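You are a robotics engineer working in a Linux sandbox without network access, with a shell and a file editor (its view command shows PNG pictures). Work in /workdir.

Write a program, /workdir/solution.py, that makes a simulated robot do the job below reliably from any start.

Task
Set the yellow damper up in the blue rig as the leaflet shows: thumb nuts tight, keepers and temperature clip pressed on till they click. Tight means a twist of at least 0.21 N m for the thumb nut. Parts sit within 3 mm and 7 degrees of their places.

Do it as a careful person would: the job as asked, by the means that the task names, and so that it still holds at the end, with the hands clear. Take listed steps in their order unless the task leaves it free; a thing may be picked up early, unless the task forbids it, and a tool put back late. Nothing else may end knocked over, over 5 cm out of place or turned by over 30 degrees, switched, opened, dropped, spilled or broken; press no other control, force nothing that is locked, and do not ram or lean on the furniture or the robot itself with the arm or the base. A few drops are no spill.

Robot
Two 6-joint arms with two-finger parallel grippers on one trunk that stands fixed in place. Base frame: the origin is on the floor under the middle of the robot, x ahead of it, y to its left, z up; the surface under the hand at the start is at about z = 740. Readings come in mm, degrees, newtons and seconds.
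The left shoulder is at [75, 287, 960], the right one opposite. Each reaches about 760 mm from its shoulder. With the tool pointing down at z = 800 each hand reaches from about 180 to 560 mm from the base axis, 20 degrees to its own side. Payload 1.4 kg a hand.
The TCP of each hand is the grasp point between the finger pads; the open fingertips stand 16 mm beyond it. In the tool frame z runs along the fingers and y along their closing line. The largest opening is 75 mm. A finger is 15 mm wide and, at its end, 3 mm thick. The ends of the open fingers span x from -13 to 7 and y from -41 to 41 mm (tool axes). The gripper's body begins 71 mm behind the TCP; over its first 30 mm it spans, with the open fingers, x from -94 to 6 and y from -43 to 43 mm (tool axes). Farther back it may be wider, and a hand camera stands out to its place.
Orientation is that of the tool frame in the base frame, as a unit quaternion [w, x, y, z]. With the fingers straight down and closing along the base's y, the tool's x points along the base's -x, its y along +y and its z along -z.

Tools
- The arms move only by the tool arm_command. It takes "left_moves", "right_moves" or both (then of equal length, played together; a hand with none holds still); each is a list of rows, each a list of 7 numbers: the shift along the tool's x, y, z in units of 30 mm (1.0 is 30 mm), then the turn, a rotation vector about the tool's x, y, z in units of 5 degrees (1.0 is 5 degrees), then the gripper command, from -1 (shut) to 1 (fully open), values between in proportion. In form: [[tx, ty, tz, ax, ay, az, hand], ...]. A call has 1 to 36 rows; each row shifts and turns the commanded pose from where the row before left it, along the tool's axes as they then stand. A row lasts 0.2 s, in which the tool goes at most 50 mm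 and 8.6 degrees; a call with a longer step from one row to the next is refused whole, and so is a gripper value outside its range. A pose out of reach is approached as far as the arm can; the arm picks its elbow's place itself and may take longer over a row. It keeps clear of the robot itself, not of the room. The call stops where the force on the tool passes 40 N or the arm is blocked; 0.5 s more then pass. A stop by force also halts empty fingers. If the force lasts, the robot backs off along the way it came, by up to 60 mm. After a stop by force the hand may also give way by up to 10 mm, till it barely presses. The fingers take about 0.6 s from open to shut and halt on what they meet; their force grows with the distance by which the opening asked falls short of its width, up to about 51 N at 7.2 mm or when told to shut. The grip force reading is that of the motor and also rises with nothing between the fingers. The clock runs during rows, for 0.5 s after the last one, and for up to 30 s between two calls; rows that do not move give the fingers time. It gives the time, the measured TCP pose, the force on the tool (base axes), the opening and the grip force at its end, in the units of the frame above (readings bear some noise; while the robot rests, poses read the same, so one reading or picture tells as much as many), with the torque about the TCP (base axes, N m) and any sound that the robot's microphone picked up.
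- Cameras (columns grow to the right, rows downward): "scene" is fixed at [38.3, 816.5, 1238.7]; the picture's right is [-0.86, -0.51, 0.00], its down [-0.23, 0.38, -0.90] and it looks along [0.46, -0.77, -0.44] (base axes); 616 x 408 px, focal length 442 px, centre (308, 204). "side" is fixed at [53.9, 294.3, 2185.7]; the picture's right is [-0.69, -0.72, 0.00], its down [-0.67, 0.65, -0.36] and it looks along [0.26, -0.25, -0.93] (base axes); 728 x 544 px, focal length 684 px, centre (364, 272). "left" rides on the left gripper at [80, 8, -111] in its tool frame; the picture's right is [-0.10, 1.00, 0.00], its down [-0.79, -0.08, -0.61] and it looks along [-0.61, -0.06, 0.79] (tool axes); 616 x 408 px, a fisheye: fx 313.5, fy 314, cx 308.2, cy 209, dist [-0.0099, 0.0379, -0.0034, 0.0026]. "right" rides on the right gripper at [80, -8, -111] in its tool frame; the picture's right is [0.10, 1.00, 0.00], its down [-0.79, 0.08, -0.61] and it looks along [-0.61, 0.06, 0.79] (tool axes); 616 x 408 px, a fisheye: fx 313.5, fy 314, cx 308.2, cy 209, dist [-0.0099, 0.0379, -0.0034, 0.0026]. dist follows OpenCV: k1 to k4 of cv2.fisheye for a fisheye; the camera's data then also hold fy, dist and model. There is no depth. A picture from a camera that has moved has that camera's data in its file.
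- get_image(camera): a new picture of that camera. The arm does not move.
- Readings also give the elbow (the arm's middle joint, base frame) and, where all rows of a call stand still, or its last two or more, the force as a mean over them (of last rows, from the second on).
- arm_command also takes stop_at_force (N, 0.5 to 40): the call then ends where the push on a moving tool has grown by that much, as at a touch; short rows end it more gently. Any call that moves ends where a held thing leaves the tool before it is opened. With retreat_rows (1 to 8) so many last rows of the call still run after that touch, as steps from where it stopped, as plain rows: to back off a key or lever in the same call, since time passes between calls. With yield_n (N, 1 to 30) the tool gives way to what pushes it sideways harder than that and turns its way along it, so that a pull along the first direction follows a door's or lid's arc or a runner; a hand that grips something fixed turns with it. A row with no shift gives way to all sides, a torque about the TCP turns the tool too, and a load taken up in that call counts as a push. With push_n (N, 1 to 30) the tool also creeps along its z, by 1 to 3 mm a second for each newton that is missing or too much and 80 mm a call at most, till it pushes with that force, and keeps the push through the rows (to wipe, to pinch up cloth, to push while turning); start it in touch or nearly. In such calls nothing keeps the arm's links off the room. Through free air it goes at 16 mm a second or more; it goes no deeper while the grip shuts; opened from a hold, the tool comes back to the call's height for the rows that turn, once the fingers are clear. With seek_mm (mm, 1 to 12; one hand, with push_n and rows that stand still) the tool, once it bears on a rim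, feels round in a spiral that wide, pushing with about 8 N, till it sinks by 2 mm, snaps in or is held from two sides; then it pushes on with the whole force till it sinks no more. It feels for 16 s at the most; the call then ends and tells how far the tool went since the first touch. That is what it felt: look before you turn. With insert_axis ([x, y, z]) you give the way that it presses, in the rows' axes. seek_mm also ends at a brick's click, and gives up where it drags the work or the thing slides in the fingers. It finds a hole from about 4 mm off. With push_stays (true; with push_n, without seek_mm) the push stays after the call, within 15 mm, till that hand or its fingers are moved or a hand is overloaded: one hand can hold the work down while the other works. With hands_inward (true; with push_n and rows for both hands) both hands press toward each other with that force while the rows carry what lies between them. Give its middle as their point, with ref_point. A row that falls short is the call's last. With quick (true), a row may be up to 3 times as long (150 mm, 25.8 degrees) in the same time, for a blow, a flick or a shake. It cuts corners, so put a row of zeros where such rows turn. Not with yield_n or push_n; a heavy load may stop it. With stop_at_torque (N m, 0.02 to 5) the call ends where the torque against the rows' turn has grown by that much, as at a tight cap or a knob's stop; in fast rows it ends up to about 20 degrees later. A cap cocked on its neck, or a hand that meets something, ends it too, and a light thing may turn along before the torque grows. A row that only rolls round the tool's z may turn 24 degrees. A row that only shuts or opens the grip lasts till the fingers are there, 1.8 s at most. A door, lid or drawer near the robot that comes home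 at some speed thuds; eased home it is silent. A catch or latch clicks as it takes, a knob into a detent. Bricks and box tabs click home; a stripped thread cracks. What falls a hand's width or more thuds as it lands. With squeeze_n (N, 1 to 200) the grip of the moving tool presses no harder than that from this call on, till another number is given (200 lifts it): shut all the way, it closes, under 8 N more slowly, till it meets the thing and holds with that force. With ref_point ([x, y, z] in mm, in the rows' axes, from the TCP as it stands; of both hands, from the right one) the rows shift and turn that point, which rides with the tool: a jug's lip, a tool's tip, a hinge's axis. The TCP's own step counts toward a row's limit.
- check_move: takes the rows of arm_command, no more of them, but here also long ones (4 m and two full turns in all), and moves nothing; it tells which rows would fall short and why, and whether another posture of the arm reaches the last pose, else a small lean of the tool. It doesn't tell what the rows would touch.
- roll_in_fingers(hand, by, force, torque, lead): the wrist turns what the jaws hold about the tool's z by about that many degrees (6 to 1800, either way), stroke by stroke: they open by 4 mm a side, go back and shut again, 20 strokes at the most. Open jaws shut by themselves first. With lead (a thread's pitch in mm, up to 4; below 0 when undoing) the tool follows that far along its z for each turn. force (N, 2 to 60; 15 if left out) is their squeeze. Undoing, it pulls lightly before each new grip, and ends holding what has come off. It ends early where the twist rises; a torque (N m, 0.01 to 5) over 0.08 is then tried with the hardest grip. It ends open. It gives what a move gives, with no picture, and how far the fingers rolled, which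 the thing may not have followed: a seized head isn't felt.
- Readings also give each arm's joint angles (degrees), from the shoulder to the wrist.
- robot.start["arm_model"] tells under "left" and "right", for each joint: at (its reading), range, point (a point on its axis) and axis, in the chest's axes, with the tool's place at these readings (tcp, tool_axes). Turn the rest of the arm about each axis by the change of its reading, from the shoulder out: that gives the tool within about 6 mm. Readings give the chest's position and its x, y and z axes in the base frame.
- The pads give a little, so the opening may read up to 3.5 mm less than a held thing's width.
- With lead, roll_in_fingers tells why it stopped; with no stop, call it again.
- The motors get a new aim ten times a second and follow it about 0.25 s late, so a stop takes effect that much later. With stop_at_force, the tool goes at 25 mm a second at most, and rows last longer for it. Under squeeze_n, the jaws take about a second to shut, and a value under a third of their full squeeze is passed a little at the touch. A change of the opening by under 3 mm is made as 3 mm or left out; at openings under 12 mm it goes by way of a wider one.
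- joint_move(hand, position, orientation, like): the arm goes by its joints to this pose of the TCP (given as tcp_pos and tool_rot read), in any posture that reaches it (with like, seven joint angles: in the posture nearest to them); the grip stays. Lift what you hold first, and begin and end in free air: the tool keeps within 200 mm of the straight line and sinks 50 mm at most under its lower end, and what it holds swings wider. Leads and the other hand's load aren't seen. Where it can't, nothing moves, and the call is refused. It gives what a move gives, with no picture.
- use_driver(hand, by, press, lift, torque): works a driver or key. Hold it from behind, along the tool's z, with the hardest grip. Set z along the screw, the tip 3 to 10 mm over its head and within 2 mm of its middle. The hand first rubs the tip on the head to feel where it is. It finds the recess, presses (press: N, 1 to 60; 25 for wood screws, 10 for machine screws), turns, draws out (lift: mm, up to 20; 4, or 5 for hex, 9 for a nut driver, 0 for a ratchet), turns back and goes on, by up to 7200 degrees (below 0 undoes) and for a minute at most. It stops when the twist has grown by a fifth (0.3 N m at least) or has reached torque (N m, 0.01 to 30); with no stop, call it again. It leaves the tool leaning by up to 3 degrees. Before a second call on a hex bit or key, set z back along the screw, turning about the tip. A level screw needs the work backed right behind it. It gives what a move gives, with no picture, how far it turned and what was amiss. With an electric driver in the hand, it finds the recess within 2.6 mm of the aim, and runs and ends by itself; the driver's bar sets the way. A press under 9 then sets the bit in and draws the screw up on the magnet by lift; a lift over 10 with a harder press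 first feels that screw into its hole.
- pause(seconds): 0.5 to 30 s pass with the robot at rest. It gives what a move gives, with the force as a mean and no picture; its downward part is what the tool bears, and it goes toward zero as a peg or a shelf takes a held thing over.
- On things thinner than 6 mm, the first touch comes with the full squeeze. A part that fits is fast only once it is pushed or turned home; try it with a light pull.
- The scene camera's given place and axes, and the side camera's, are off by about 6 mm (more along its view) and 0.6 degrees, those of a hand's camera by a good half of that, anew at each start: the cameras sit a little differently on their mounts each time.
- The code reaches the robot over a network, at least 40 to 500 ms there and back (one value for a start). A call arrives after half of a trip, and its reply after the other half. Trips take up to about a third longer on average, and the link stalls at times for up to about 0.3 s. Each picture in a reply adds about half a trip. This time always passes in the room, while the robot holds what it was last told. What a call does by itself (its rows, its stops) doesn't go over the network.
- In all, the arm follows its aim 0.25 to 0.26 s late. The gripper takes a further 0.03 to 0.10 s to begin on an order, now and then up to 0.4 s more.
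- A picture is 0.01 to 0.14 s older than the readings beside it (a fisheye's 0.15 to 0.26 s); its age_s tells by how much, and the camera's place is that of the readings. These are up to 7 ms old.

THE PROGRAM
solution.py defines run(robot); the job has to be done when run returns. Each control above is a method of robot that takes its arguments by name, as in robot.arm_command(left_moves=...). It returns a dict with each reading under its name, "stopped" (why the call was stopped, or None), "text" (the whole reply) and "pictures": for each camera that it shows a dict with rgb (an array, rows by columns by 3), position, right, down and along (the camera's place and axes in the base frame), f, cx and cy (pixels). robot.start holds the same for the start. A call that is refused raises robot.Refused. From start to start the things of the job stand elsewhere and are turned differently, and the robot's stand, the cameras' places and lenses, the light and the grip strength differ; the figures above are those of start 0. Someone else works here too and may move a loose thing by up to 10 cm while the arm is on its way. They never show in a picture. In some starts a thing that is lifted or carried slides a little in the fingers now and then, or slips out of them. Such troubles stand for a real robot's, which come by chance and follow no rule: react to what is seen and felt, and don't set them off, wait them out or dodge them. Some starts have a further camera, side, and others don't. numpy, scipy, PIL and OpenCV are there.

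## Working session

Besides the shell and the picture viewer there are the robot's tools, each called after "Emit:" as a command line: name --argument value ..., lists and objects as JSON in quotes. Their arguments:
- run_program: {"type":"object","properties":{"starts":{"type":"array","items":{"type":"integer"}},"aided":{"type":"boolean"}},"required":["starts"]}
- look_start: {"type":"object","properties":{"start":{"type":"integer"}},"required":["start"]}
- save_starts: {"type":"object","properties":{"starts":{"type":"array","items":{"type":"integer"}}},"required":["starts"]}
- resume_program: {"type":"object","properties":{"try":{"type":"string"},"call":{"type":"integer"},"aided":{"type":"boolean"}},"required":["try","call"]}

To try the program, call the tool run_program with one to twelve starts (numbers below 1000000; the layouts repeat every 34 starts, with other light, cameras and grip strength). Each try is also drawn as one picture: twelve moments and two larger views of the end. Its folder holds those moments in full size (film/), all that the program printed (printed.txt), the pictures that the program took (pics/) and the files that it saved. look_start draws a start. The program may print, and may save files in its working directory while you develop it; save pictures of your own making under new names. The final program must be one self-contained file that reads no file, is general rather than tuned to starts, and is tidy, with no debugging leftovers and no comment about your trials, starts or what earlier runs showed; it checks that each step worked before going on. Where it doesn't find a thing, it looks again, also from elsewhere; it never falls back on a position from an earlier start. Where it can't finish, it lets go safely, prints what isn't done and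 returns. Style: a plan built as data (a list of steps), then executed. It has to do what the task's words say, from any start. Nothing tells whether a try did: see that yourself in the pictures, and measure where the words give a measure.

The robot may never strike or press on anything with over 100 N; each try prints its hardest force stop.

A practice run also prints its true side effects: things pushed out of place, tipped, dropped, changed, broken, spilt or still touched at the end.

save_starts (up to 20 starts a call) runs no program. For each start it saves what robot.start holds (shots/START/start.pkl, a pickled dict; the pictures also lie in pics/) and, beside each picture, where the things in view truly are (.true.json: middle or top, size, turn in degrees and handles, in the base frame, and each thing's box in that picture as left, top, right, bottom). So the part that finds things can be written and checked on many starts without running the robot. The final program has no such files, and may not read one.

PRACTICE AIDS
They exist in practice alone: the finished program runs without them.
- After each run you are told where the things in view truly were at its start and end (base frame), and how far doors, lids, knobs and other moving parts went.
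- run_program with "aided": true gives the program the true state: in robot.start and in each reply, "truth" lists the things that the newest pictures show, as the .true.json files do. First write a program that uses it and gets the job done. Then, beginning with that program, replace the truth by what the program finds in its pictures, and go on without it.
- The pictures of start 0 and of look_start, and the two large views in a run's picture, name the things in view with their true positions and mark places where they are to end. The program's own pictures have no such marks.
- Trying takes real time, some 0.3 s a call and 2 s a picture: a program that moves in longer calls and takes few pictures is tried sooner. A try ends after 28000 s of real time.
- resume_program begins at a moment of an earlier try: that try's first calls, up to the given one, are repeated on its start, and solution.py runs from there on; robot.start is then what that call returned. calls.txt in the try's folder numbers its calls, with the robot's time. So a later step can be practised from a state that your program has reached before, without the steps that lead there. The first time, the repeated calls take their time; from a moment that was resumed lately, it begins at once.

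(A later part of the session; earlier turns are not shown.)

```bash
cd /workdir && cat src/d_models.py src/d_parts.py src/j_steps.py src/m_run.py
```

```text
# ---------------------------------------------------------------- the rig and the hand

TABLE = 740.0
PLATE = np.array([[-88.0, 58.0], [-243.0, 247.4]])
PLATE_TOP, DRIVE_TOP, STAND_TOP = 14.0, 61.5, 7.5
FULL_OPENING = 75.0
FINGER_END = np.array([-1.0, 0.0, 9.5])  # the middle of the fingers' ends
FINGER_CORNERS = ((-7, 0, 17), (5, 0, 17))


def rig_shape():
    """The rig; x = 0 is the damper's axis and z = 0 the table."""
    rig = Shape(2.5).box(*PLATE, (2, 12), "top foot")
    rig.box(PLATE[0] + (2, -2), PLATE[1] + (2, -2), (0, PLATE_TOP), "")
    rig.box((-22.2, 22.2), (126.2, 230.4), (12, 18.4), "top")
    rig.box((-31.4, 31.4), (-150.2, -81.7), (12, 18.3), "top")
    rig.box((-75.3, -31), (-118.1, -97.7), (12, 18.3), "")
    rig.path([(-33, -118.1, 18.4), (-75.3, -118.1, 18.4), (-75.3, -97.7, 18.4), (-33, -97.7, 18.4)])
    rig.box((-28, 28), (-243, -163), (12, DRIVE_TOP), "")
    rig.rectangle((-40.1, -27.6), (156.8, 217.3), 14.3).rectangle((-15.3, 15.3), (-233.1, -172.5), 62.4)
    rig.spacing = 1.2
    for x, y in itertools.product((-75.9, 46.3), (-230.9, 235.2)):
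        rig.circle((x, y, 16.6), 4.1)
    for dowel in ((0, 214), (0, 188), (17, -131), (-17, -131)):
        rig.cylinder(dowel, 3.9, (20, 41.6))
    for post in ((34, 27), (-34, 27)):
        rig.cylinder(post, 3.8, (18, 100.6), "top").cylinder(post, 8.1, (12, 18), "top")
    for stud in ((-66, 92), (-66, -108)):
        rig.cylinder(stud, 6.9, (12, 33), "top").cylinder(stud, 2.9, (33, 50.3))
    return rig


def finger_outlines():
    """The open fingers' outlines as their camera sees them, in the tool frame."""
    fingers = Shape(1.5)
    for side in (-1, 1):
        for outline in ([(-7.2, 0.5, 14), (-14.7, 0.5, 7), (-42.2, 0.5, -35)],
                        [(6, 3.7, 11), (7.6, 6.8, -13.5), (7.4, 20.2, -45)]):
            fingers.path([(x, side * (FULL_OPENING / 2 + y), z) for x, y, z in outline])
    fingers.spacing = 0.25
    for side in (-1, 1):
        fingers.line((4, side * 38.0, 18.7), (4, side * 40.0, 18.7))
    return fingers


def finger_pieces(opening):
    """Corners of the convex pieces of the fingers and of their rack, in the tool frame."""
    levels = [(17, -8, 6, 3.5), (-13.5, -28, 8, 7), (-62, -60, 10, 27)]  # z, back, front, thickness
    pieces = [np.array([(x, side * (opening / 2 + y), z) for z, back, front, thickness in pair
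                        for x in (back, front) for y in (0, thickness)])
              for pair in zip(levels, levels[1:]) for side in (-1, 1)]
    return pieces + [np.array(list(itertools.product((-60, 10), (y, y + 25), (-56, -100))), float)
                     for y in np.arange(-62.5, 60, 25)]


def finger_skin():
    """Points on the inner and outer faces of the finger on the +y side, as if the grip were shut."""
    inner, outer = [], []
    for z in (17, 12, 7, 1, -5, -11, -18, -25, -32, -40, -48, -56, -64):
        back, front, thickness = (np.interp(-z, (-17, 13.5, 62), ends)
                                  for ends in ((-8, -44, -96), (6, 8, 10), (3.3, 8, 27)))
        for x in np.linspace(back, front, int((front - back) / (5 if z > -5 else 8)) + 2):
            inner += [(x, 0, z)] * (z > -20)
            outer.append((x, thickness, z))
    return np.array(inner), np.array(outer)


RIG = rig_shape()
INNER_FACE, OUTER_FACE = finger_skin()
PEDESTAL = Shape().box((150, 165), (-700, 700), (TABLE, 865), "top")  # the robot's, in the base frame
GRIPPER_BODY = Shape().box((-96, 10), (-45, 45), (-110, -56), "").box((-60, 10), (-62, 62), (-100, -60), "")
CAMERA_BODY = Shape().box((-13, 13), (-21, 21), (-24, 8), "")
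HOUSING = np.vstack([GRIPPER_BODY.skin(16), apply(frame((80, 0, -111), turn(Y, -38)), CAMERA_BODY.skin(14)),
                     np.linspace((10, 0, -125), (80, 0, -120), 6),
                     Shape().cylinder((-44, 0), 36, (-200, -110), "").skin(24)])


# ---------------------------------------------------------------- the parts (z = 0 at the bottom)

def ring(radius, bore, height, bevel, foot=0.6):
    shape = Shape(1.2).cylinder((0, 0), radius, (foot, height - 0.1), "foot sides")
    return shape.circle((0, 0, height), radius - bevel).circle((0, 0, height), bore)


def block(xs, ys, height, holes, pin_top):
    """A block with dowel holes and an upright pin at the origin."""
    shape = Shape(1.5).box(xs, ys, (0.2, height), "top foot sides")
    for hole in holes:
        shape.circle((*hole, height), 4.2)
    return shape.cylinder((0, 0), 4.9, (height, pin_top - 0.2), "sides").circle((0, 0, pin_top), 3.8)


def load_cell_shape():
    shape = block((-18, 18), (-18, 80), 20, [(0, 41), (0, 67)], 71)
    return shape.path([(-18, y, z) for y, z in ((0, 4), (60, 4), (60, 16), (0, 16), (0, 4))])


def bush_shape():
    return ring(14.2, 5.1, 27.2, 0.35, 20).cylinder((0, 0), 10.35, (2, 20), "foot sides").circle((0, 0, 0), 5.1)


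def nut_shape():
    return ring(14.8, 5.5, 15.6, 0.4, 6).cylinder((0, 0), 10, (0, 6), "foot sides").circle((0, 0, 0), 5.5)


def keeper_shape():
    shape = Shape(1.0).cylinder((0, 0), 7.8, (0.5, 13), "foot sides").cylinder((0, 0), 5.9, (13, 14.7), "top")
    return shape.circle((0, 0, 0), 3.2)


def damper_shape():
    shape = Shape(1.5)
    for y in (-125, 125):
        shape.cylinder((0, y), 16.8, (8.6, 27.2), "top foot sides").circle((0, y, 28), 11.8)
    shape.spacing = 2.5
    shape.cylinder((0, 18), 18, (-16.7, 104.9), "top foot sides", 1).cylinder((0, 18), 5.3, (-108, -16.7), "sides", 1)
    return shape.circle((0, 54.6, 18), 18, 1).circle((0, 75.7, 18), 18, 1)


def sensor_shape():
    shape = Shape(1.2)
    for y in (-100, 100):
        shape.cylinder((0, y), 7.3, (4.7, 11.3), "top foot").circle((0, y, 11.3), 3.9).circle((0, y, 4.7), 3.9)
    shape.spacing = 2.0
    shape.bar(16, (-30, 85), 1.9).rectangle((-4.7, 4.7), (-0.2, 60.2), 15.9)
    return shape.cylinder((0, 8), 2.5, (-93, -30), "", 1)


def clip_shape():
    shape = Shape(1.5).box((-22.7, 22.7), (-9.6, 9.6), (26.2, 30.5), "top foot sides")
    for xs in ((-22.7, -19), (19, 22.7)):
        shape.box(xs, (-9.6, 9.6), (0.5, 26.2), "foot sides")
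    shape.box((-11.8, 11.8), (-9.6, 9.6), (31, 46), "sides").rectangle((-11.6, 11.6), (-8.2, 8.2), 47.5)
    return shape.circle((-5, 0, 48.3), 1.9).circle((5, 0, 48.3), 1.9)


def stand_shape():
    shape = Shape(2.0).box((-25, 25), (-55, 55), (0.5, STAND_TOP), "top")
    for y in (-30, 30):
        shape.cylinder((0, y), 7.5, (STAND_TOP, 19), "").cylinder((0, y), 3.5, (19, 26), "")
    return shape


def leaflet_shape():
    """The leaflet, which leans back from its foot at x = 0."""
    shape, lean = Shape(4.0), 0.554
    for z in range(0, 280, 20):
        shape.box((lean * z, lean * z + 40), (-210, 210), (z, z + 20), "")
    return shape.path([(100 * lean, -210, 100), (0, -210, 2), (0, 210, 2), (100 * lean, 210, 100)])


def holds(points, axes, width, cost=0.0, spot=FINGER_END):
    """Ways to pinch a part: where a spot of the fingers meets it, and along which axis. Later points cost more."""
    return [(np.array(point, float), axis, width, cost + 0.25 * rank, np.array(spot, float))
            for rank, point in enumerate(points) for axis in axes]


def round_holds(ys, z, rises, width, cost=0.0, most=24):
    """Ways to pinch a round bar that lies along y at a height z, also with the hand rolled about it."""
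    return [hold for roll in range(-most, most + 1, 8) for hold in holds(
        [(0, y, z) + rise * turn(Y, roll) @ Z for y in ys for rise in rises],
        [turn(Y, roll) @ axis for axis in ACROSS], width, cost + min(abs(roll) / 8, 3))]


def up(x, y, heights):
    return [(x, y, z) for z in heights]


def beside(z):
    return [(0, -4.5, z), (0, 4.5, z)]


def lying(shape, rotation):
    """The pose in which a shape, so turned, touches the table about the origin."""
    points = skin_of(shape, 1.0) @ rotation.T
    return frame(-np.r_[points[:, :2].mean(0), points[:, 2].min()], rotation)


ACROSS, LENGTHWISE = (X, -X), (Y, -Y)
ALL_ROUND = [turn(Z, yaw) @ X for yaw in range(0, 360, 15)]
UPRIGHT = frame()
ROUND = 24
GREYS = ("grey", "black")


@dataclass(eq=False)
class Kind:
    name: str
    shape: Shape
    colours: tuple             # its colours, as the pictures are sorted into them
    level: float               # the height at which its outline is sought
    symmetry: int = 1          # how many times it repeats in a turn about its z
    holds: list = field(default_factory=list)
    rests: tuple = (UPRIGHT,)  # the poses in which it can lie on the table
    lookalikes: tuple = ()     # the moves about its middle after which its outline is about the same
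    plainly: float = 0.35      # the share of its edges that pictures confirm at the least
    weight: float = 0.0        # N, where it matters
    eyes: tuple = ((0, 0, 0),)  # where it goes on pins, if they are far apart
    topples: tuple = ()        # the turns (axis, degrees) after which it can come to rest when it falls
    rescues: list = field(default_factory=list)  # further holds by which to pick it up then
    flank: tuple = ()          # further colours that show when it lies on its side
    polished: bool = False     # whether its sides mirror the table, so that only its top shows
    label: tuple = ()          # points of the white label that tells a bar's top from its underside

    def tumbles(self):
        return tuple(lying(self.shape, turn(*topple)) for topple in self.topples)

    def period(self, rest):
        """After how many degrees about the upright it lies the same again."""
        return 360 / self.symmetry if abs(rest[2, 2]) > 0.98 else 360


LEAFLET = Kind("leaflet", leaflet_shape(), (*GREYS, "teal", "blue"), 2,
               lookalikes=[flat(0, y, 0) for y in (-50, -25, 25, 50)])
STAND = Kind("washer stand", stand_shape(), GREYS, 2, 2)
LOAD_CELL = Kind("load cell", load_cell_shape(), (*GREYS, "purple"), 18, 1,
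                 holds([(0, y, 14) for y in (32, 42, 22)], ACROSS, 36) + holds(up(0, 0, (36, 46)), ALL_ROUND, 9.6, 2),
                 lookalikes=[flat(0, 0, 0, 180)], weight=2.3, topples=((Y, 90), (Y, -90), (X, -146)),
                 rescues=holds([(x, y, 10) for y in (32, 50) for x in (-8, 8)], (Z, -Z), 20),
                 flank=("blue",), polished=True)
CROSSHEAD = Kind("crosshead", block((-28, 28), (-42, 17), 20, [(-17, -28), (17, -28)], 71), ("red",), 9, 1,
                 holds([(0, y, 14) for y in (-12, -4)], ACROSS, 56) + holds([(0, -12.5, 14)], LENGTHWISE, 59)
                 + holds(up(0, 0, (36, 46)), ALL_ROUND, 9.6, 1),
                 lookalikes=[flat(0, 0, 0, yaw) for yaw in (90, 180, 270)], weight=1.9,
                 topples=((Y, 90), (Y, -90), (X, 90), (X, -90), (X, 126)))
SPACER = Kind("spacer", ring(14.65, 5.1, 12, 0.6), ("teal",), 8, ROUND, holds(up(0, 0, (9.5, 11, 12.5, 14)), [X], 29),
              topples=((X, 90),), rescues=holds([(0, 0, 6), (0, 0, 16), *beside(6)], [X], 29))
DAMPER = Kind("damper", damper_shape(), (*GREYS, "yellow", "green"), 18, 1,
              round_holds((25, 35, 45, 55), 18, (-3, 1), 36), weight=6.3, eyes=((0, 125, 0), (0, -125, 0)),
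              topples=((Y, 30), (Y, -30), (Y, 90), (Y, -90)), rescues=round_holds((30, 50), 18, (0, 4), 36, 1, 128),
              label=tuple((0, y, 18) + 18 * turn(Y, roll) @ Z for y in range(-6, 39, 4) for roll in (0, -15, 15, -30, 30)))
BUSH = Kind("bush", bush_shape(), ("red",), 18, ROUND, holds(up(0, 0, (24, 26, 28, 30)), [X], 29),
            topples=((X, 180), (X, 78)), rescues=holds([*up(0, 0, (6, 2)), *beside(6)], [X], 21))
WASHER = Kind("washer", ring(15.7, 5.6, 3.1, 0), GREYS, 2, ROUND, holds(up(0, 0, (3, 4.5, 6)), [X], 32), plainly=0.17,
              rescues=[hold for corner in FINGER_CORNERS for hold in holds(up(0, 0, (1.6, 2.3)), [X], 32, 3, corner)])
NUT = Kind("thumb nut", nut_shape(), ("yellow",), 8, ROUND, holds(up(0, 0, (10, 11.5, 13, 14.5)), [X], 30), plainly=0.3,
           topples=((X, 180), (X, 90), (X, 51)), rescues=holds([*up(0, 0, (5, 3.5)), *beside(10)], [X], 30))
SENSOR = Kind("sensor", sensor_shape(), (*GREYS, "purple"), 8, 1,
              holds([(0, y, z) for y in (20, 5, 35, 50) for z in (10, 13)], ACROSS, 16)
              + round_holds((-42, -52), 8, (2.5, 4.5), 5, 10), eyes=((0, 100, 0), (0, -100, 0)),
              topples=((Y, 90), (Y, -90), (Y, 180)), rescues=round_holds((-43,), 8, (3, 5), 5, 10, 176),
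              label=tuple((x, y, 16) for x in (-2.5, 0, 2.5) for y in range(6, 55, 4)))
KEEPER = Kind("keeper", keeper_shape(), ("black",), 8, ROUND, holds(up(0, 0, (9.5, 11, 12.5, 14)), [X], 16),
              topples=((X, 180), (X, 90)), rescues=holds([*beside(2), *beside(9.5)], [X], 16))
CLIP = Kind("temperature clip", clip_shape(), ("green",), 8, 2,
            holds([(0, y, z) for z in (41, 44) for y in (0, 4)], ACROSS, 24) + holds(up(0, 0, (38, 41)), [Y], 20, 5)
            + holds([(0, y, 24) for y in (2, 4.5)], ACROSS, 45.4, 1)
            + holds([(0, y, 36.6) for y in (2, 4.5)], (Z, -Z), 21.5, 2),
            (frame((0, 25, 9.8), turn(X, 90)), UPRIGHT), topples=((Y, 90), (X, 180)),
            rescues=holds([(x, 0, 22) for x in (-20, 20)], [Y], 19.2))
SADDLE = Kind("saddle", block((-46, 46), (-13, 13), 11.7, [(-34, 0), (34, 0)], 45), GREYS, 8, 2,
              holds(up(0, 0, (9.5, 11, 12.5)), [Y], 26) + holds(up(0, 0, (25, 30)), ALL_ROUND[:12], 9.6, 1),
              topples=((X, 90), (Y, 141)), rescues=holds([(x, 0, 5) for x in (0, -20, 20)], [Y], 26))
WEIGHT = Kind("weight", ring(24.8, 5.4, 13.2, 0), GREYS, 8, ROUND, holds(up(0, 0, (9.5, 11, 12.5, 14)), [X], 50),
              weight=1.7, topples=((X, 90),), rescues=holds(up(0, 0, (6, 17)), [X], 50))


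@dataclass(eq=False)
class Thing:
    kind: Kind
    pose: np.ndarray
    handled: bool = False

    @property
    def body(self):
        return self.kind.shape, self.pose

    @property
    def eyes(self):
        return apply(self.pose, self.kind.eyes)

    @property
    def middle(self):
        return apply(self.pose, self.kind.shape.middle)

    @property
    def tumbled(self):
        """Whether it lies otherwise than in one of its rests."""
        return all(abs(self.pose[2, 2] - rest[2, 2]) > 0.3 or norm(np.abs(self.pose[2, :3]) - np.abs(rest[2, :3])) > 0.2
                   for rest in self.kind.rests)

    @property
    def spin(self):
        """The degrees about the upright that move its ends by 1 mm; 0 if no turn changes it."""
        return 60 / self.kind.shape.reach * (self.kind.period(self.pose) > 360 / ROUND)

    def distance(self, points):
        return self.kind.shape.distance(apply(inverse(self.pose), points))

    def overlaps(self, other):
        return other.distance(apply(self.pose, self.kind.shape.points)).min() < -2 or self.apart(other.pose) < 12

    def apart(self, pose):
        """How far its middle is from where it would be at that pose."""
        return norm(self.middle - apply(pose, self.kind.shape.middle))


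# ---------------------------------------------------------------- the plan

@dataclass(frozen=True, eq=False)
class Step:
    label: str
    kind: Kind
    seat: tuple        # where the part's origin ends on the rig
    entry: float       # the origin's height at which the part meets its pins
    bases: tuple = ()  # the parts that carry it, if the rig itself doesn't
    drop: float = 0.0  # how far over its seat it may be let go
    finish: str = "rest"  # or "click", or "screw"
    play: float = 3.0  # how far off its pins' middles it may lie
    stride: float = 2.0  # how far apart the places are at which its pins are felt for

    @property
    def goal(self):
        return flat(*self.seat)

    def carries(self, thing, depth=-1):
        """Whether a thing is on this step's pins, by that depth at the least."""
        if thing.kind is not self.kind or tilt_of(thing.pose) > 12:
            return False
        off, highest = thing.eyes - apply(self.goal, self.kind.eyes), self.entry - self.seat[2] - depth
        return norm(off[:, :2]).max() < 8 and -4 < off[:, 2].min() and off[:, 2].max() < highest


PINS = ((LOAD_CELL, (0, 147)), (CROSSHEAD, (0, -103)))
STUDS = (("left", (-66, 92)), ("right", (-66, -108)))
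STEPS = [
    Step("load cell on its pad", LOAD_CELL, (0, 147, 20), 42, stride=1.3),
    Step("crosshead on the carriage", CROSSHEAD, (0, -103, 20), 42, stride=1.3),
    *(Step(f"spacer on the {base.name} pin", SPACER, (*pin, 40), 91, (base,), 2) for base, pin in PINS),
    Step("damper on both pins", DAMPER, (0, 22, 44), 83, (LOAD_CELL, CROSSHEAD), play=6.5),
    *(Step(f"bush in the eye on the {base.name} pin", BUSH, (*pin, 52.8), 91, (base,), 6) for base, pin in PINS),
    *(Step(f"washer on the {base.name} pin", WASHER, (*pin, 80), 91, (base,), 3) for base, pin in PINS),
    *(Step(f"thumb nut tight on the {base.name} pin", NUT, (*pin, 83), 91, (base,), 0, "screw") for base, pin in PINS),
    Step("sensor on its studs", SENSOR, (-66, -8, 30), 45.5, stride=1.3),
    *(Step(f"keeper on the {name} stud", KEEPER, (*stud, 42), 50.5, (), 0, "click", stride=1.2)
      for name, stud in STUDS),
    Step("temperature clip on the green band", CLIP, (0, 87, 54), 72, (DAMPER,), 0, "click", stride=1.3),
    Step("saddle on its posts", SADDLE, (0, 27, 80), 101.5, stride=1.3),
    Step("first weight on the saddle", WEIGHT, (0, 27, 92), 125, (SADDLE,)),
    Step("second weight on the saddle", WEIGHT, (0, 27, 106), 125, (SADDLE,)),
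]
TO_FIND = [LEAFLET, DAMPER, STAND, SENSOR, SADDLE, LOAD_CELL, CROSSHEAD, WEIGHT, WEIGHT, CLIP,
           NUT, NUT, SPACER, SPACER, BUSH, BUSH, KEEPER, KEEPER, WASHER, WASHER]


def step_for(kind):
    return next(step for step in STEPS if step.kind is kind)


def run(robot):
    fitter, to_do = Fitter(robot), list(STEPS)
    try:
        fitter.survey()
        while to_do and fitter.carry_out(to_do[0]):
            print("done:", to_do.pop(0).label)
    except (Setback, robot.Refused) as trouble:
        print("gave up:", trouble)
    fitter.stand_down((to_do or STEPS)[0])
    for step in to_do:
        print("NOT done:", step.label)
```

```bash
cd /workdir && cat src/h_find.py src/k_bench.py
```

```text
# ---------------------------------------------------------------- finding things on the table

# Redness and yellowness of each colour, and their spreads, with the wood scaled to WOOD.
WOOD = np.array([200, 170, 135], np.float32)
COLOURS = {"wood": (0.18, 0.29, 0.07, 0.075), "grey": (-0.01, -0.07, 0.08, 0.10), "black": (-0.01, -0.07, 0.08, 0.10),
           "teal": (-0.40, -0.32, 0.13, 0.13), "red": (0.78, 0.52, 0.2, 0.2),
           "yellow": (0.18, 0.62, 0.10, 0.16), "purple": (0.17, -0.55, 0.12, 0.15),
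           "green": (-0.55, 0.18, 0.22, 0.2), "blue": (-0.45, -0.95, 0.2, 0.22)}
TOP = np.array([[-285.0, 260.0], [-580.0, 580.0]])  # the part of the table where things can be
BEHIND_LEAFLET = Shape().box((0, 300), (-212, 212), (0, 30))
CELL = 2.0


def cells(area, z, cell=CELL):
    return np.stack(np.meshgrid(np.arange(*area[0], cell), np.arange(*area[1], cell), z, indexing="ij"), -1)[:, :, 0]


def is_inside(area, pose):
    return np.all((area[:, 0] < pose[:2, 3]) & (pose[:2, 3] < area[:, 1]))


def wood_colour(views):
    points = cells(TOP - ((0, 120), (0, 0)), 0.0, 20).reshape(-1, 3)
    points = points[RIG.distance(points) > 20]
    near = [points[view.sees(points) & (norm(points - view.pose[:3, 3]) < 450)] for view in views]
    return np.median(np.vstack([sample(view.rgb, view.project(own)[None])[0]
                                for view, own in zip(views, near) if len(own)]), 0).astype(np.float32)


def sort_colours(view):
    """For each pixel the index of its colour."""
    if view.labels is None:
        red, green, blue = cv2.split(cv2.GaussianBlur(view.rgb, (0, 0), 0.7) * (WOOD / view.hand.wood))
        light = (red + green + blue) / 3 + 4
        redness, yellowness = (red - green) / light, ((red + green) / 2 - blue) / light
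        misfits = [((redness - r) / dr) ** 2 + ((yellowness - y) / dy) ** 2 + np.float32(2 * np.log(dr * dy))
                   for r, y, dr, dy in COLOURS.values()]
        view.labels = np.argmin(misfits, 0).astype(np.uint8)
        grey, black = (list(COLOURS).index(colour) for colour in GREYS)
        view.labels[(view.labels == grey) & (light < 0.75 * WOOD.mean())] = black
    return view.labels


def has_colours(views, points, colours, bodies):
    """For each time that a view shows one of the points: whether it has one of the colours."""
    labels = []
    for view in views:
        shown = view.unhidden(points, bodies)
        if len(shown):
            labels.extend(sample(sort_colours(view), view.project(shown)[None], cv2.INTER_NEAREST)[0])
    return np.isin(labels, [list(COLOURS).index(colour) for colour in colours])


def colour_share(views, thing, others):
    """How much of a thing has its own colours in the views."""
    own = has_colours(views, apply(thing.pose, skin_of(thing.kind.shape, 2.0)), thing.kind.colours, others)
    return own.sum() / max(len(own), 1)


def roll_by_label(views, thing, others):
    """Of the two poses of a bar that are half a roll apart, takes the one that has the label where it is seen."""
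    label = np.array(thing.kind.label)
    poses = thing.pose, thing.pose @ frame(label[:, 2].max() * Z, turn(Y, 180))
    votes = [np.sum(has_colours(views, apply(pose, label), GREYS, [thing.body, *others]) - 0.5) for pose in poses]
    note("label", votes)
    thing.pose = poses[np.argmax(votes)]


class ColourMap:
    """The share of each colour that the views show at one level over a floor: the table or a higher top."""

    def __init__(self, views, area, floor, level):
        self.points, self.floor, self.level, self.ruled_out = cells(area, floor + level), floor, level, 0
        votes = np.zeros((len(COLOURS),) + self.points.shape[:2], np.float32)
        rows, columns = np.indices(votes.shape[1:])
        for view in views:
            pixels, toward = view.project(self.points), view.pose[:3, 3] - self.points
            weight = (300 ** 2 * toward[..., 2] / norm(toward) ** 3) ** 2 * sample(view.free, pixels, cv2.INTER_NEAREST)
            weight *= np.where(sample(view.rgb, pixels).max(-1) > 245, 0.1, 1)  # glare has no colour
            votes[sample(sort_colours(view), pixels, cv2.INTER_NEAREST), rows, columns] += weight
        self.shares = dict(zip(COLOURS, votes / (votes.sum(0) + 1e-3)))
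        self.borne, self.open = np.full(rows.shape, floor == 0), np.full(rows.shape, True)

    def rule_out(self, bodies):
        """Marks the cells that the known bodies carry, and rules out those in and about them."""
        for shape, pose in bodies[self.ruled_out:]:
            shape, margin = BEHIND_LEAFLET if shape is LEAFLET.shape else shape, 0 if shape is RIG else 3
            near = norm(self.points[..., :2] - pose[:2, 3]) < shape.reach + margin
            local = apply(inverse(pose), self.points[near] * (1, 1, 0))
            under, *gaps = [shape.distance(local + (self.floor + z) * pose[2, :3]) for z in (-1, 3.7, 10, 18)]
            self.borne[near] |= under < 0
            self.open[near] &= np.min(gaps, 0) > margin
        self.ruled_out = len(bodies)

    def matches(self, kind, rest, count):
        """The likeliest poses of a kind, as (score, pose), the best first."""
        tumbled = Thing(kind, rest).tumbled
        colours = kind.colours + kind.flank * (tumbled and self.floor == 0)
        share = sum(self.shares[colour] for colour in colours) * (self.borne & self.open)
        corners = apply(rest, kind.shape.points)
        centred = shifted(rest, np.r_[-(corners.min(0) + corners.max(0))[:2] / 2, self.floor])
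        half = CELL * np.ceil(norm(np.ptp(corners[:, :2], axis=0)) / 2 / CELL + 5)
        levels = np.arange(0, corners[:, 2].max(), 3) if tumbled else [self.level]
        slices = [cells([(-half, half + 1)] * 2, self.floor + z) for z in levels]
        gaps = np.min([kind.shape.distance(apply(inverse(centred), points)) for points in slices], 0)
        core, halo = gaps < 0, (gaps > 2) & (gaps < 9)
        template = (core / core.sum() - halo / halo.sum()).astype(np.float32)
        period = kind.period(rest)
        yaws = np.linspace(0, period, int(period / min(15, 500 / half)), endpoint=False)
        scores = np.array([cv2.filter2D(share, -1, cv2.warpAffine(
            template, cv2.getRotationMatrix2D((half / CELL,) * 2, yaw, 1), template.shape),
            borderType=cv2.BORDER_REPLICATE) for yaw in yaws])
        found = []
        while len(found) < count and scores.max() > 0.25:
            index, row, column = np.unravel_index(scores.argmax(), scores.shape)
            found.append((scores.max(), flat(*self.points[row, column, :2], 0, yaws[index]) @ centred))
            alike = np.abs(wrap(yaws - yaws[index], period)) < 45
            scores[alike, max(row - 8, 0):row + 9, max(column - 8, 0):column + 9] = 0
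        return found


def closest_views(views, thing, count=4):
    points = apply(thing.pose, thing.kind.shape.points[::4])
    merits = [view.sees(points).mean() / np.mean(norm(points - view.pose[:3, 3])) for view in views]
    return [views[index] for index in np.argsort(merits)[::-1][:count] if merits[index] > 0]


def settle(views, thing, others=(), reaches=(8, 4, 2, 2), spread=6.0):
    """Fits a thing that lies on a level top to the views; returns the fit."""
    spreads = spread * np.array([1, 1, 0, 0, 0, thing.spin])
    fit = fit_edges(views, [thing.body], thing.pose[:3, 3], spreads, others, reaches)
    thing.pose = nudged(thing.pose, fit.step)
    return fit


def settle_any_way_round(views, thing, others):
    """Fits a thing in each of the poses in which its outline is about the same; returns the best support."""
    points = thing.kind.shape.points
    middle, best = frame((points.min(0) + points.max(0)) / 2), (0.0, thing.pose)
    for move in (frame(), *thing.kind.lookalikes * (not thing.tumbled)):
        turned = Thing(thing.kind, thing.pose @ middle @ move @ inverse(middle))
        settle(views, turned, others, (12, 6))
        best = max(best, (settle(views, turned, others, spread=3).support, turned.pose), key=lambda pair: pair[0])
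    support, thing.pose = best
    return support


def leanings(thing, terrain):
    """A thing tilted in many ways, and each time set down on what is under it."""
    for tilt, way in itertools.product((15, 30, 45), range(0, 360, 45)):
        pose = nudged(thing.pose, np.r_[np.zeros(3), tilt * turn(Z, way) @ X], thing.middle)
        yield Thing(thing.kind, shifted(pose, -terrain.headroom(apply(pose, skin_of(thing.kind.shape, 2.0)), 0) * Z))


def settle_freely(views, thing, others, reaches):
    """Fits a thing to the views, however it is turned; returns the support."""
    extent = np.ptp(thing.kind.shape.points, axis=0) / 2
    spread = np.r_[3, 3, 3, 200 / np.maximum(np.roll(extent, 1), np.roll(extent, 2))]
    fit = fit_edges(views, [thing.body], thing.middle, covariance(spread, thing.pose), others, reaches)
    thing.pose = nudged(thing.pose, fit.step, thing.middle)
    return fit.support


def can_lie_so(thing, terrain):
    """Whether a thing neither sinks in nor floats, and is no farther over than it can fall."""
    skin = apply(thing.pose, skin_of(thing.kind.shape, 2.0))
    sinks = np.mean(skin[:, 2] < terrain.heights[terrain.index(skin)] - 2) > 0.05
    most_tilt = max([80, *map(tilt_of, thing.kind.tumbles)]) + 15
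    return not sinks and terrain.headroom(skin, 2) < 2 and tilt_of(thing.pose) < most_tilt


def settle_leaning(views, thing, others, terrain):
    """Fits a thing that may lean on something, and keeps that pose if it is clearly better. Returns the support."""
    best = settle(views, thing, others, (4, 2, 2), 2).support
    bar, tries = best + 0.08, [Thing(thing.kind, thing.pose), *leanings(thing, terrain)]
    supports = [settle_freely(views, one, others, (12, 6)) for one in tries]
    for one in [tries[0], *(tries[index] for index in np.argsort(supports)[-4:])]:
        support = settle_freely(views, one, others, (6, 4, 2, 2))
        if support > bar and can_lie_so(one, terrain):
            thing.pose, best, bar = one.pose, support, support
    return best


class Seeker:
    """Seeks things in an area that views show, beside the bodies that are known."""

    def __init__(self, views, area, known):
        self.views, self.area, self.known, self.maps = views, area, list(known), {}

    def colour_map(self, floor, level):
        if (floor, level) not in self.maps:
            self.maps[floor, level] = ColourMap(self.views, self.area, floor, level)
        self.maps[floor, level].rule_out(self.known)
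        return self.maps[floor, level]

    def candidates(self, kind, matches, least_support):
        """The things that fit the views near these (score, pose), the likeliest first."""
        ranked = []
        for score, pose in matches:
            thing = Thing(kind, pose)
            support = settle_any_way_round(closest_views(self.views, thing), thing, self.known)
            if support > least_support and score > 0.35:
                ranked.append((support * np.sqrt(score), thing))
                note("candidate", kind.name, thing.middle, tilt_of(thing.pose), yaw_of(thing.pose), float(score), support)
        return [thing for _, thing in sorted(ranked, key=lambda pair: -pair[0])]

    def resting(self, wanted):
        """Finds things of the wanted kinds (one entry for each thing) that rest on the table, the plainest first."""
        found, missing = [], list(wanted)
        for least_support in (0.45, 0.38, 0.3):
            for kind in list(dict.fromkeys(missing)):
                colour_map, count = self.colour_map(0.0, kind.level), missing.count(kind) + 4
                matches = [match for rest in kind.rests for match in colour_map.matches(kind, rest, count)]
                for thing in self.candidates(kind, matches, least_support):
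                    if kind in missing and not any(thing.overlaps(other) for other in found):
                        found.append(thing), missing.remove(kind), self.known.append(thing.body)
        return found

    def fallen(self, kind, perches, least_support):
        """What may be a part that lies any way up on the table or another level top, or at one of the perches."""
        matches = [(0.6, pose) for pose in perches]
        for floor, rest in itertools.product((0.0, STAND_TOP, PLATE_TOP, DRIVE_TOP), kind.rests + kind.tumbles):
            heights = apply(rest, kind.shape.points)[:, 2]
            level = heights.max() if kind.polished and tilt_of(rest) < 100 else heights.mean()
            level = 6 * round(level / 6) if Thing(kind, rest).tumbled else kind.level
            matches += self.colour_map(floor, level).matches(kind, rest, 4)
        matches = [(score, pose) for score, pose in matches if is_inside(self.area + (8, -8), pose)]
        return self.candidates(kind, matches, least_support)


# ---------------------------------------------------------------- the bench: what is where, and how to get there

def note(*words):
    pass


def surest_fit(views, thing, about, near, wide, others=()):
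    """Fits a thing to views within the near spread, unless a fit from farther off is clearly better.
    The spreads are covariances of the six-part step."""
    best = fit_edges(views, [thing.body], about, near, others, (6, 3, 2))
    variances, axes = np.linalg.eigh(wide[:3, :3])
    tries = [(np.zeros(3), wide, (14, 8, 4, 2, 2))]
    tries += [(way * np.sqrt(variances[axis]) * axes[:, axis], 4 * near, (6, 3, 2))
              for axis in (1, 2) for way in (-0.9, 0.9)]
    bar = best.support + 0.07 + 4 / max(best.count, 20)
    for shift, spread, reaches in tries:
        fit = fit_edges(views, [(thing.kind.shape, shifted(thing.pose, shift))], about + shift, spread, others, reaches)
        fit.step[:3] += shift
        if fit.support > bar:
            best, bar = fit, fit.support
    return best


class Bench:
    def __init__(self, robot):
        self.hands = [Hand(robot, name) for name in SIDES]
        self.loose, self.placed = [], []
        self.working = None
        self.chance = np.random.default_rng(0)

    def bodies(self, *without):
        things = [thing for thing in self.loose + self.placed if thing not in without]
        return [(RIG, frame()), (PEDESTAL, self.hands[0].base), *(thing.body for thing in things)]

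    def terrain(self, *without, extra=()):
        return Terrain([*self.bodies(*without), *extra])

    def survey(self):
        """Looks all over the table, calibrates the arms on the rig, and finds the parts."""
        views = []
        for hand in self.hands:
            hand.fix_aim()
            hand.swing(lookout(hand.side, *PARKING))
        for hand in self.hands:
            for place in LOOKOUTS:
                hand.swing(lookout(hand.side, *place), 1)
                views.append(hand.look())
            hand.swing(lookout(hand.side, *PARKING))
        calibrate(self.hands, views)
        for hand in self.hands:
            hand.wood = wood_colour([view for view in views if view.hand is hand])
        self.take_stock(views, TOP)
        if self.missing():
            self.search(TOP)
        note("surveyed", views)

    def take_stock(self, views, area):
        """Brings up to date what lies in an area that the views show."""
        for thing in list(self.loose):
            if is_inside(area, thing.pose) and thing.kind is not LEAFLET:
                seen = Thing(thing.kind, thing.pose)
                fit = settle(closest_views(views, seen), seen, self.bodies(thing), (4, 2, 2), 1.5)
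                if fit.count > 20 and fit.support < 0.8 * thing.kind.plainly:
                    self.loose.remove(thing)
        on_table = [kind for kind in self.missing() if kind is not WASHER]
        self.loose += Seeker(views, area, self.bodies()).resting(on_table)
        for stand, y in itertools.product(self.loose_ones(STAND), (-30, 30)):
            washer = Thing(WASHER, stand.pose @ flat(0, y, 19))
            if WASHER in self.missing() and all(thing.apart(washer.pose) > 10 for thing in self.loose_ones(WASHER)):
                fit = settle(closest_views(views, washer), washer, self.bodies(stand), (4, 2, 2), 1)
                note("washer", fit.support, fit.count, fit.step)
                self.loose += [washer] * (fit.support > WASHER.plainly)
        note("missing", [kind.name for kind in self.missing()])

    def loose_ones(self, kind):
        return [thing for thing in self.loose if thing.kind is kind]

    def missing(self):
        kinds = list(TO_FIND)
        for thing in self.loose + self.placed:
            kinds.remove(thing.kind)
        return kinds

    def search(self, area, kind=None, dropped=False):
        """Looks over an area from new places and takes stock of it, or seeks a kind of part that was dropped there."""
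        area, views = np.clip(area, TOP[:, :1], TOP[:, 1:]), []
        counts = np.maximum(np.ptp(area, axis=1) // 170, 2).astype(int)
        xs, ys = (np.linspace(*span, 2 * count + 1)[1::2] for span, count in zip(area, counts))
        for column, y in enumerate(ys):
            for x in xs[::(-1) ** column]:
                point = np.array([x, y, 10]) + (20, 20, 0) * self.chance.uniform(-1, 1, 3)
                views += self.inspect(self.nearest_hand(point), point, distance=230)
        if views and not dropped:
            self.take_stock(views, area)
        if views and kind in self.missing():
            self.loose += self.find_fallen(views, kind, area)

    def find_fallen(self, views, kind, area):
        """Looks closely at what may be a fallen part. Returns it in a list, if it is one."""
        spots = [(0, -30, 19), (0, 30, 19), *cells([(-24, 25), (-54, 55)], 8.0, 12).reshape(-1, 3)]
        perches = [stand.pose @ flat(*spot) for stand in self.loose_ones(STAND) for spot in spots if kind is WASHER]
        tried = []
        for guess in Seeker(views, area, self.bodies()).fallen(kind, perches, 0.18):
            if len(tried) < 4 and all(norm(guess.middle - place) > 25 for place in tried):
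                tried.append(guess.middle)
                views = self.inspect(self.nearest_hand(guess.middle), guess.middle, 3, 140 + kind.shape.reach)
                note("closer", guess.middle, tilt_of(guess.pose), len(views))
                thing = views and self.make_out([self.set_right(view) for view in views], guess, perches)
                if thing:
                    return [thing]
        return []

    def make_out(self, views, guess, perches):
        """The fallen part that close views show at or near a guess, if there is one."""
        others, terrain = self.bodies(), self.terrain()
        area = guess.middle[:2, None] + np.array([-1, 1]) * (guess.kind.shape.reach + 35)
        things = Seeker(views, area, others).fallen(guess.kind, perches, 0.05)
        things = [*[thing for thing in things if guess.apart(thing.pose) < 45][:5], guess]
        merits = [settle_leaning(views, thing, others, terrain) for thing in things]
        for thing in things if guess.kind.label else ():
            roll_by_label(views, thing, others)
        merits = [merit * (0.9 if thing.tumbled else 1) for merit, thing in zip(merits, things)]
        shares = [colour_share(views, thing, others) for thing in things]
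        note("made out", [(thing.middle, round(tilt_of(thing.pose)), round(float(merit), 2), round(float(share), 2)) for thing, merit, share in zip(things, merits, shares)])
        scores = [merit * (1 + share) * (merit > 0.3 and share > 0.4) for merit, share in zip(merits, shares)]
        return Thing(guess.kind, things[np.argmax(scores)].pose, True) if max(scores) > 0.5 else None

    def nearest_hand(self, point):
        return min(self.hands,
                   key=lambda hand: norm(apply(hand.base, shoulder(hand.side)) - point) - 40 * (hand is self.working))

    def travel(self, hand, pose, grip=None):
        """Goes over everything to a pose, with what the hand holds."""
        if self.working is not hand:
            self.park()
        self.working = hand
        points = [finger_points(hand.opening, 0), HOUSING]
        if grip:
            skin = apply(grip.held, skin_of(grip.thing.kind.shape, 8.0))
            points += [skin, skin - max(grip.give - 12, 0) * hand.pose[2, :3]]
        hand.fix_aim(anew=True)
        path = route(hand, pose, np.vstack(points), self.terrain(grip and grip.thing))
        hand.follow(path, 1, lead=hand.leads_to_bear(path, grip.thing.kind.weight, grip.middle) if grip else 0)
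        if np.abs(hand.joints - path[-1]).max() > 8:
            hand.lose_aim()
            raise Setback("the arm didn't get where it was sent")

    def park(self):
        """Takes the working hand out of the way."""
        if self.working:
            self.travel(self.working, self.working.pose_at(lookout(self.working.side, *PARKING)))
            self.working = None

    def inspect(self, hand, point, count=1, distance=170.0):
        """Views of a point from above, from different sides."""
        views, terrain = [], self.terrain()
        tools = np.vstack([viewpoints(hand, point, terrain, distance * farther) for farther in (1, 1.2, 1.45)])
        sights = (tools @ hand.mount)[:, :3, 3] - point
        costs = 25 * norm(sights) / distance + norm(hand.joints_for(tools) - hand.joints) / 60
        sights /= norm(sights)[:, None]
        costs += self.chance.random(len(tools)) - 12 * sights[:, 2]
        for _ in range(count if len(tools) else 0):
            best = costs.argmin()
            self.travel(hand, tools[best])
            views.append(hand.look())
            costs += 60 * np.maximum(sights @ sights[best] - 0.85, 0)
        return views

    def sight_rig(self, view):
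        """How the rig is seen to be shifted from where the arm's readings have it."""
        eye = view.pose[:3, 3]
        fit = fit_edges([view], [(RIG, frame())], eye, (0.8, 0.8, 0.8, 0.25, 0.25, 0.25), self.bodies()[1:], (5, 3, 2))
        note("rig", view, [(RIG, nudged(frame(), fit.step, eye))], fit)
        return nudged(frame(), fit.step, eye)

    def set_right(self, view):
        """Corrects a view's pose by the rig that it shows."""
        view.pose = inverse(self.sight_rig(view)) @ view.pose
        return view
```

```bash
cd /workdir && sed -n 1,260p src/l_fitter.py
```

```text
# ---------------------------------------------------------------- fitting the parts

ATTEMPTS = 10
AWKWARD = 14.0  # the cost of a grasp that is better avoided
PUSHES = (18, 26, 34, 42, 50, 58)  # N
# Where a pin is felt for, in strides along the camera's line of sight, in which it judges worst, and across it.
HOPS = [(-0.4, 0), (-1.4, 0), (0.6, 0), (-0.7, -1), (-0.7, 1), (-2.4, 0), (-0.6, 0), (1.6, 0),
        (-1.8, -1), (-1.8, 1), (0.4, -1), (0.4, 1), (-3.3, 0)]
THREAD_PITCH, MOST_TURNING = 1.5, 2600
TIGHT = 0.42  # N m, twice what the task asks


@dataclass
class Grip:
    hand: Hand
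    thing: Thing
    taken: np.ndarray  # the thing's pose in the tool frame when the fingers shut, or since it last slid
    width: float

    def __post_init__(self):
        self.held, self.origin = self.taken, self.thing.pose

    @property
    def pose(self):
        return self.hand.pose @ self.held

    @property
    def middle(self):
        return apply(self.held, self.thing.kind.shape.middle)

    @property
    def bearing(self):
        """The leads with which the arm takes up the thing's weight."""
        hand = self.hand
        return -self.thing.kind.weight * leads_to_press(hand.side, hand.joints + hand.offsets, self.middle)

    @property
    def holds(self):
        return self.hand.opening == 0 and self.hand.width > max(self.width - 4, 2)

    @property
    def give(self):
        """How far the thing could slide down and still be held."""
        pinch, skin = apply(self.hand.pose, FINGER_END), apply(self.pose, skin_of(self.thing.kind.shape, 2.0))
        return (skin - pinch)[norm((skin - pinch)[:, :2]) < 12, 2].max(initial=0) + 4

    @property
    def grasps(self):
        return Grasps(self.thing.kind, [inverse(self.held)], [self.width], [0])

    def tool_for(self, pose):
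        return pose @ inverse(self.held)

    def check(self):
        if not self.holds:
            raise Setback("it slipped out of the fingers")
        self.thing.pose = self.pose


def tolerances(kind, sideways, upward):
    """How closely a part has to be brought to a pose, along and about the three axes."""
    extent = np.abs(kind.shape.points).max(0)
    spin = 3 if kind.symmetry == ROUND else np.clip(57 * sideways / extent[:2].max(), 0.25, 1)
    return np.r_[sideways, sideways, upward, np.clip(70 / extent[1::-1], 0.6, 1.5), spin]


class Fitter(Bench):
    def __init__(self, robot):
        super().__init__(robot)
        self.grip = self.doubtful = None
        self.shunned, self.dropped = [], set()

    def carry_out(self, step):
        """Does a step, starting it anew after each setback. Returns whether it is done."""
        self.shunned = []
        self.listen()
        for _ in range(ATTEMPTS):
            try:
                self.put_right(step)
                self.bring_forward(step)
                self.fit(step)
                return True
            except Setback as setback:
                print(f"{step.label}: {setback}")
                note("SETBACK", str(setback))
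        return False

    def listen(self):
        for hand in self.hands:
            hand.heard = ""

    @property
    def clicked(self):
        return any(sound in hand.heard for hand in self.hands for sound in ("snap", "click"))

    def bring_forward(self, step):
        """Moves the parts beside the rig that this step would put out of the hands' reach."""
        for thing in list(self.loose):
            if thing.kind.holds and thing.kind is not step.kind and RIG.distance(thing.pose[:3, 3]) < 160:
                later = self.terrain(thing, extra=[(step.kind.shape, step.goal)])
                cost = pick_cost(self.hands, thing, later)
                if cost > AWKWARD and cost > pick_cost(self.hands, thing, self.terrain(thing)) + 2:
                    self.move_aside(thing)

    def make_room(self, thing):
        """Moves a part aside that keeps the hands from this one."""
        def is_free(*without):
            return pick_cost(self.hands, thing, self.terrain(*without), True) < CRAMPED

        for other in () if is_free(thing) else self.loose:
            if other.kind.holds and other.distance(thing.middle) < 150 and is_free(thing, other):
                return self.move_aside(other)

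    def move_aside(self, thing):
        transfer = plan_transfer(self.hands, thing, step_for(thing.kind), self.terrain(thing), self.shunned, True)
        note("aside", thing.kind.name, thing.pose[:3, 3], transfer and transfer.target[:3, 3])
        if transfer and transfer.cost < CRAMPED:
            self.set_down(self.take_hold(thing, transfer), transfer.target)

    def drag(self, thing):
        """Drags a thing that no hand can take to a better place, if there is one."""
        plan = plan_drag(self.hands, thing, self.terrain(), self.terrain(thing))
        note("drag", thing.kind.name, thing.middle, plan and (plan[0].name, plan[2]))
        if plan:
            hand, tool, shift = plan
            hand.opening, thing.handled, self.doubtful = 0, True, thing
            self.travel(hand, hand.within_reach(shifted(tool, 25 * Z)))
            hand.slide(shifted(tool, 4 * Z), hold=1)
            hand.home_in(shifted(tool, 4 * Z), FINGER_END, (1.5, 1.5, 2, 3, 3, 3))
            hand.dip(FINGER_END, apply(tool, FINGER_END)[2] - 8)
            lead = 4 * leads_to_press(hand.side, hand.joints + hand.offsets, FINGER_END)
            note("on top", difference(hand.pose, tool))
            hand.slide(shifted(hand.pose, shift), 2.5, 1, touching=True, lead=lead, may_stop=True)
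            note("dragged", difference(hand.pose, tool), hand.force)
            hand.relax()
            hand.slide(shifted(hand.pose, 30 * Z), 6)
            hand.opening = FULL_OPENING / 2
            raise Setback("it had to be dragged clear")

    def fit(self, step):
        thing, transfer = self.choose(step)
        while not transfer.final:
            self.set_down(self.take_hold(thing, transfer), transfer.target)
            if thing.tumbled:
                raise Setback("it had to be tipped over")
            thing, transfer = self.choose(step)
        on_pins = step.carries(thing)
        grip = self.take_hold(thing, transfer)
        goal = shifted(grip.pose, (step.seat[2] - grip.pose[2, 3]) * Z)
        if not on_pins or step.finish == "screw" and not self.catches_thread(grip, transfer.stroke):
            goal = self.thread_on(grip, step, transfer)
        finish = {"rest": self.lower, "click": self.press_home, "screw": self.screw_down}[step.finish]
        finish(grip, step, goal, transfer)
        self.let_go(grip)
        if step.kind is BUSH and thing.pose[2, 3] > step.seat[2] + 12:
            self.shake_in(thing)
        self.confirm(thing, step, self.goal_on_bases(step, transfer.target), grip.hand)

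    def choose(self, step):
        """The part for a step, the leftmost first as the steps go from left to right, and how to move it."""
        if not self.loose_ones(step.kind):
            self.find_again(Thing(step.kind, step.goal), step)
        things = sorted(self.loose_ones(step.kind),
                        key=lambda thing: (not step.carries(thing), thing.tumbled, -thing.pose[1, 3]))
        if not things:
            raise Setback("it is nowhere to be seen")
        for (rescue, dearest), thing in itertools.product(((False, CRAMPED), (True, CRAMPED), (True, np.inf)), things):
            if dearest > CRAMPED:
                self.make_room(thing)
            transfer = plan_transfer(self.hands, thing, step, self.terrain(thing), self.shunned, rescue=rescue)
            if dearest > CRAMPED and not step.carries(thing) and not (transfer and transfer.cost < CRAMPED):
                self.drag(thing)
            if transfer and transfer.cost < dearest:
                note("==", step.label, transfer.hand.name, transfer.cost, transfer.width, transfer.final, transfer.stroke, "pitch",
                     -np.degrees(np.arcsin((thing.pose @ transfer.grasp)[2, 0])), "at", apply(transfer.grasp, FINGER_END), thing.pose[:3, 3])
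                return thing, transfer
        self.doubtful = things[0]
        raise Setback("no hand could take it")

    def put_right(self, step):
        """After a setback: frees the hand, and finds the part again."""
        grip = self.grip
        if grip and grip.holds and grip.thing in self.loose:
            grip.hand.relax()
            held = Thing(grip.thing.kind, grip.pose)
            if not (step.carries(held, 5) or step.carries(held) and (self.clicked or self.is_pinned(grip))):
                self.put_aside(grip)
        if self.grip:
            self.let_go(grip)
        if self.doubtful and self.doubtful not in self.placed:
            self.find_again(self.doubtful, step)
        self.doubtful = None

    def find_again(self, thing, step):
        """Looks for a part on its pins, then about where it was last, then all over the table."""
        kind, place = thing.kind, thing.pose[:3, 3]
        if thing in self.loose:
            self.loose.remove(thing)
        if thing.handled:
            self.dropped.add(kind)
        if kind is step.kind and norm(place[:2] - step.seat[:2]) < 60:
            thing = Thing(kind, self.goal_on_bases(step, step.goal), True)
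            if self.sight_on_pins(self.inspect_on_rig(self.nearest_hand(place), thing), thing, step):
                self.loose.append(thing)
        for area in (place[:2, None] + (-150, 150), TOP):
            if kind in self.missing():
                self.search(area, kind, kind in self.dropped)
        self.dropped.intersection_update(self.missing())

    def sight_loose(self, thing, hand, over):
        """Finds a thing's exact pose, from the pose over it or else from where it shows better."""
        near, wide = covariance((0.8, 0.8, 0.6, 0, 0, thing.spin)), covariance((5, 5, 0.6, 0, 0, 4 * thing.spin))
        for elsewhere in (False, True):
            for view in self.inspect(hand, thing.middle) if elsewhere else [hand.look()]:
                if elsewhere:
                    self.travel(hand, over)
                fit = surest_fit([view], thing, thing.pose[:3, 3], near, wide, self.bodies(thing))
                seen = nudged(thing.pose, fit.step)
                hidden = view.hidden(apply(thing.pose, thing.kind.shape.points), self.bodies(thing), 1.5).mean()
                note("pick look", view, [(thing.kind.shape, seen)], fit, hidden)
                if fit.support > 0.5 and thing.apart(seen) > 8:
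                    thing.pose, self.doubtful = seen, None
                    raise Setback("it has shifted")
                if fit.support > thing.kind.plainly and thing.apart(seen) <= 8 and (elsewhere or hidden < 0.5):
                    return seen
        raise Setback("it isn't where it was")

    def take_hold(self, thing, transfer):
        hand, self.doubtful = transfer.hand, thing
        hand.opening = min(transfer.width + 2 * GAP, FULL_OPENING)
        line, clear = approach(thing, transfer)
        over = hand.within_reach(shifted(thing.pose @ transfer.grasp, (clear + 16) * line))
        self.shunned.append((hand, over))
        self.travel(hand, over)
        seen = self.sight_loose(thing, hand, over)
        thing.pose, thing.handled, tool = seen, True, seen @ transfer.grasp
        self.grip = grip = Grip(hand, thing, inverse(transfer.grasp), transfer.width)
        for far, tolerance in ((clear, (1.2, 1.2, 4, 2, 2, 1.5)), (0, (1.2, 1.2, 1.3, 1.5, 1.5, 1.5))):
            hand.slide(shifted(tool, far * line), hold=1)
            hand.home_in(shifted(tool, far * line), FINGER_END, tolerance)
        if thing.kind is WASHER and apply(transfer.grasp, FINGER_END)[2] > 6.5:
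            hand.dip(FINGER_END, apply(tool, FINGER_END)[2] - 4)  # the fingertips rest on what it lies flat on
        hand.set_grip(0, 1)
        note("shut", hand.width, transfer.width, difference(hand.pose @ frame(FINGER_END), tool @ frame(FINGER_END)))
        if abs(hand.width + 1 - transfer.width) > 3.5:
            hand.set_grip(min(transfer.width + 2 * GAP, FULL_OPENING), 2)
            raise Setback("the fingers didn't shut on it as they should")
        pinch = inverse(hand.pose) @ tool @ frame(FINGER_END)
        squared = np.r_[-pinch[1, 3] * Y, np.degrees(np.cross(pinch[:3, 1], Y))]
        grip.held = grip.taken = nudged(inverse(hand.pose) @ seen, squared, pinch[:3, 3])
        grip.width = hand.width
        return grip

    def carry(self, grip, pose):
        """Lifts the held thing and takes it to well over a pose."""
        hand, height = grip.hand, max(grip.give + 4, 20)
        hand.slide(hand.within_reach(shifted(hand.pose, 30 * Z)), 6, lead=grip.bearing)
        grip.check()
        self.travel(hand, hand.within_reach(grip.tool_for(shifted(pose, height * Z))), grip)
```

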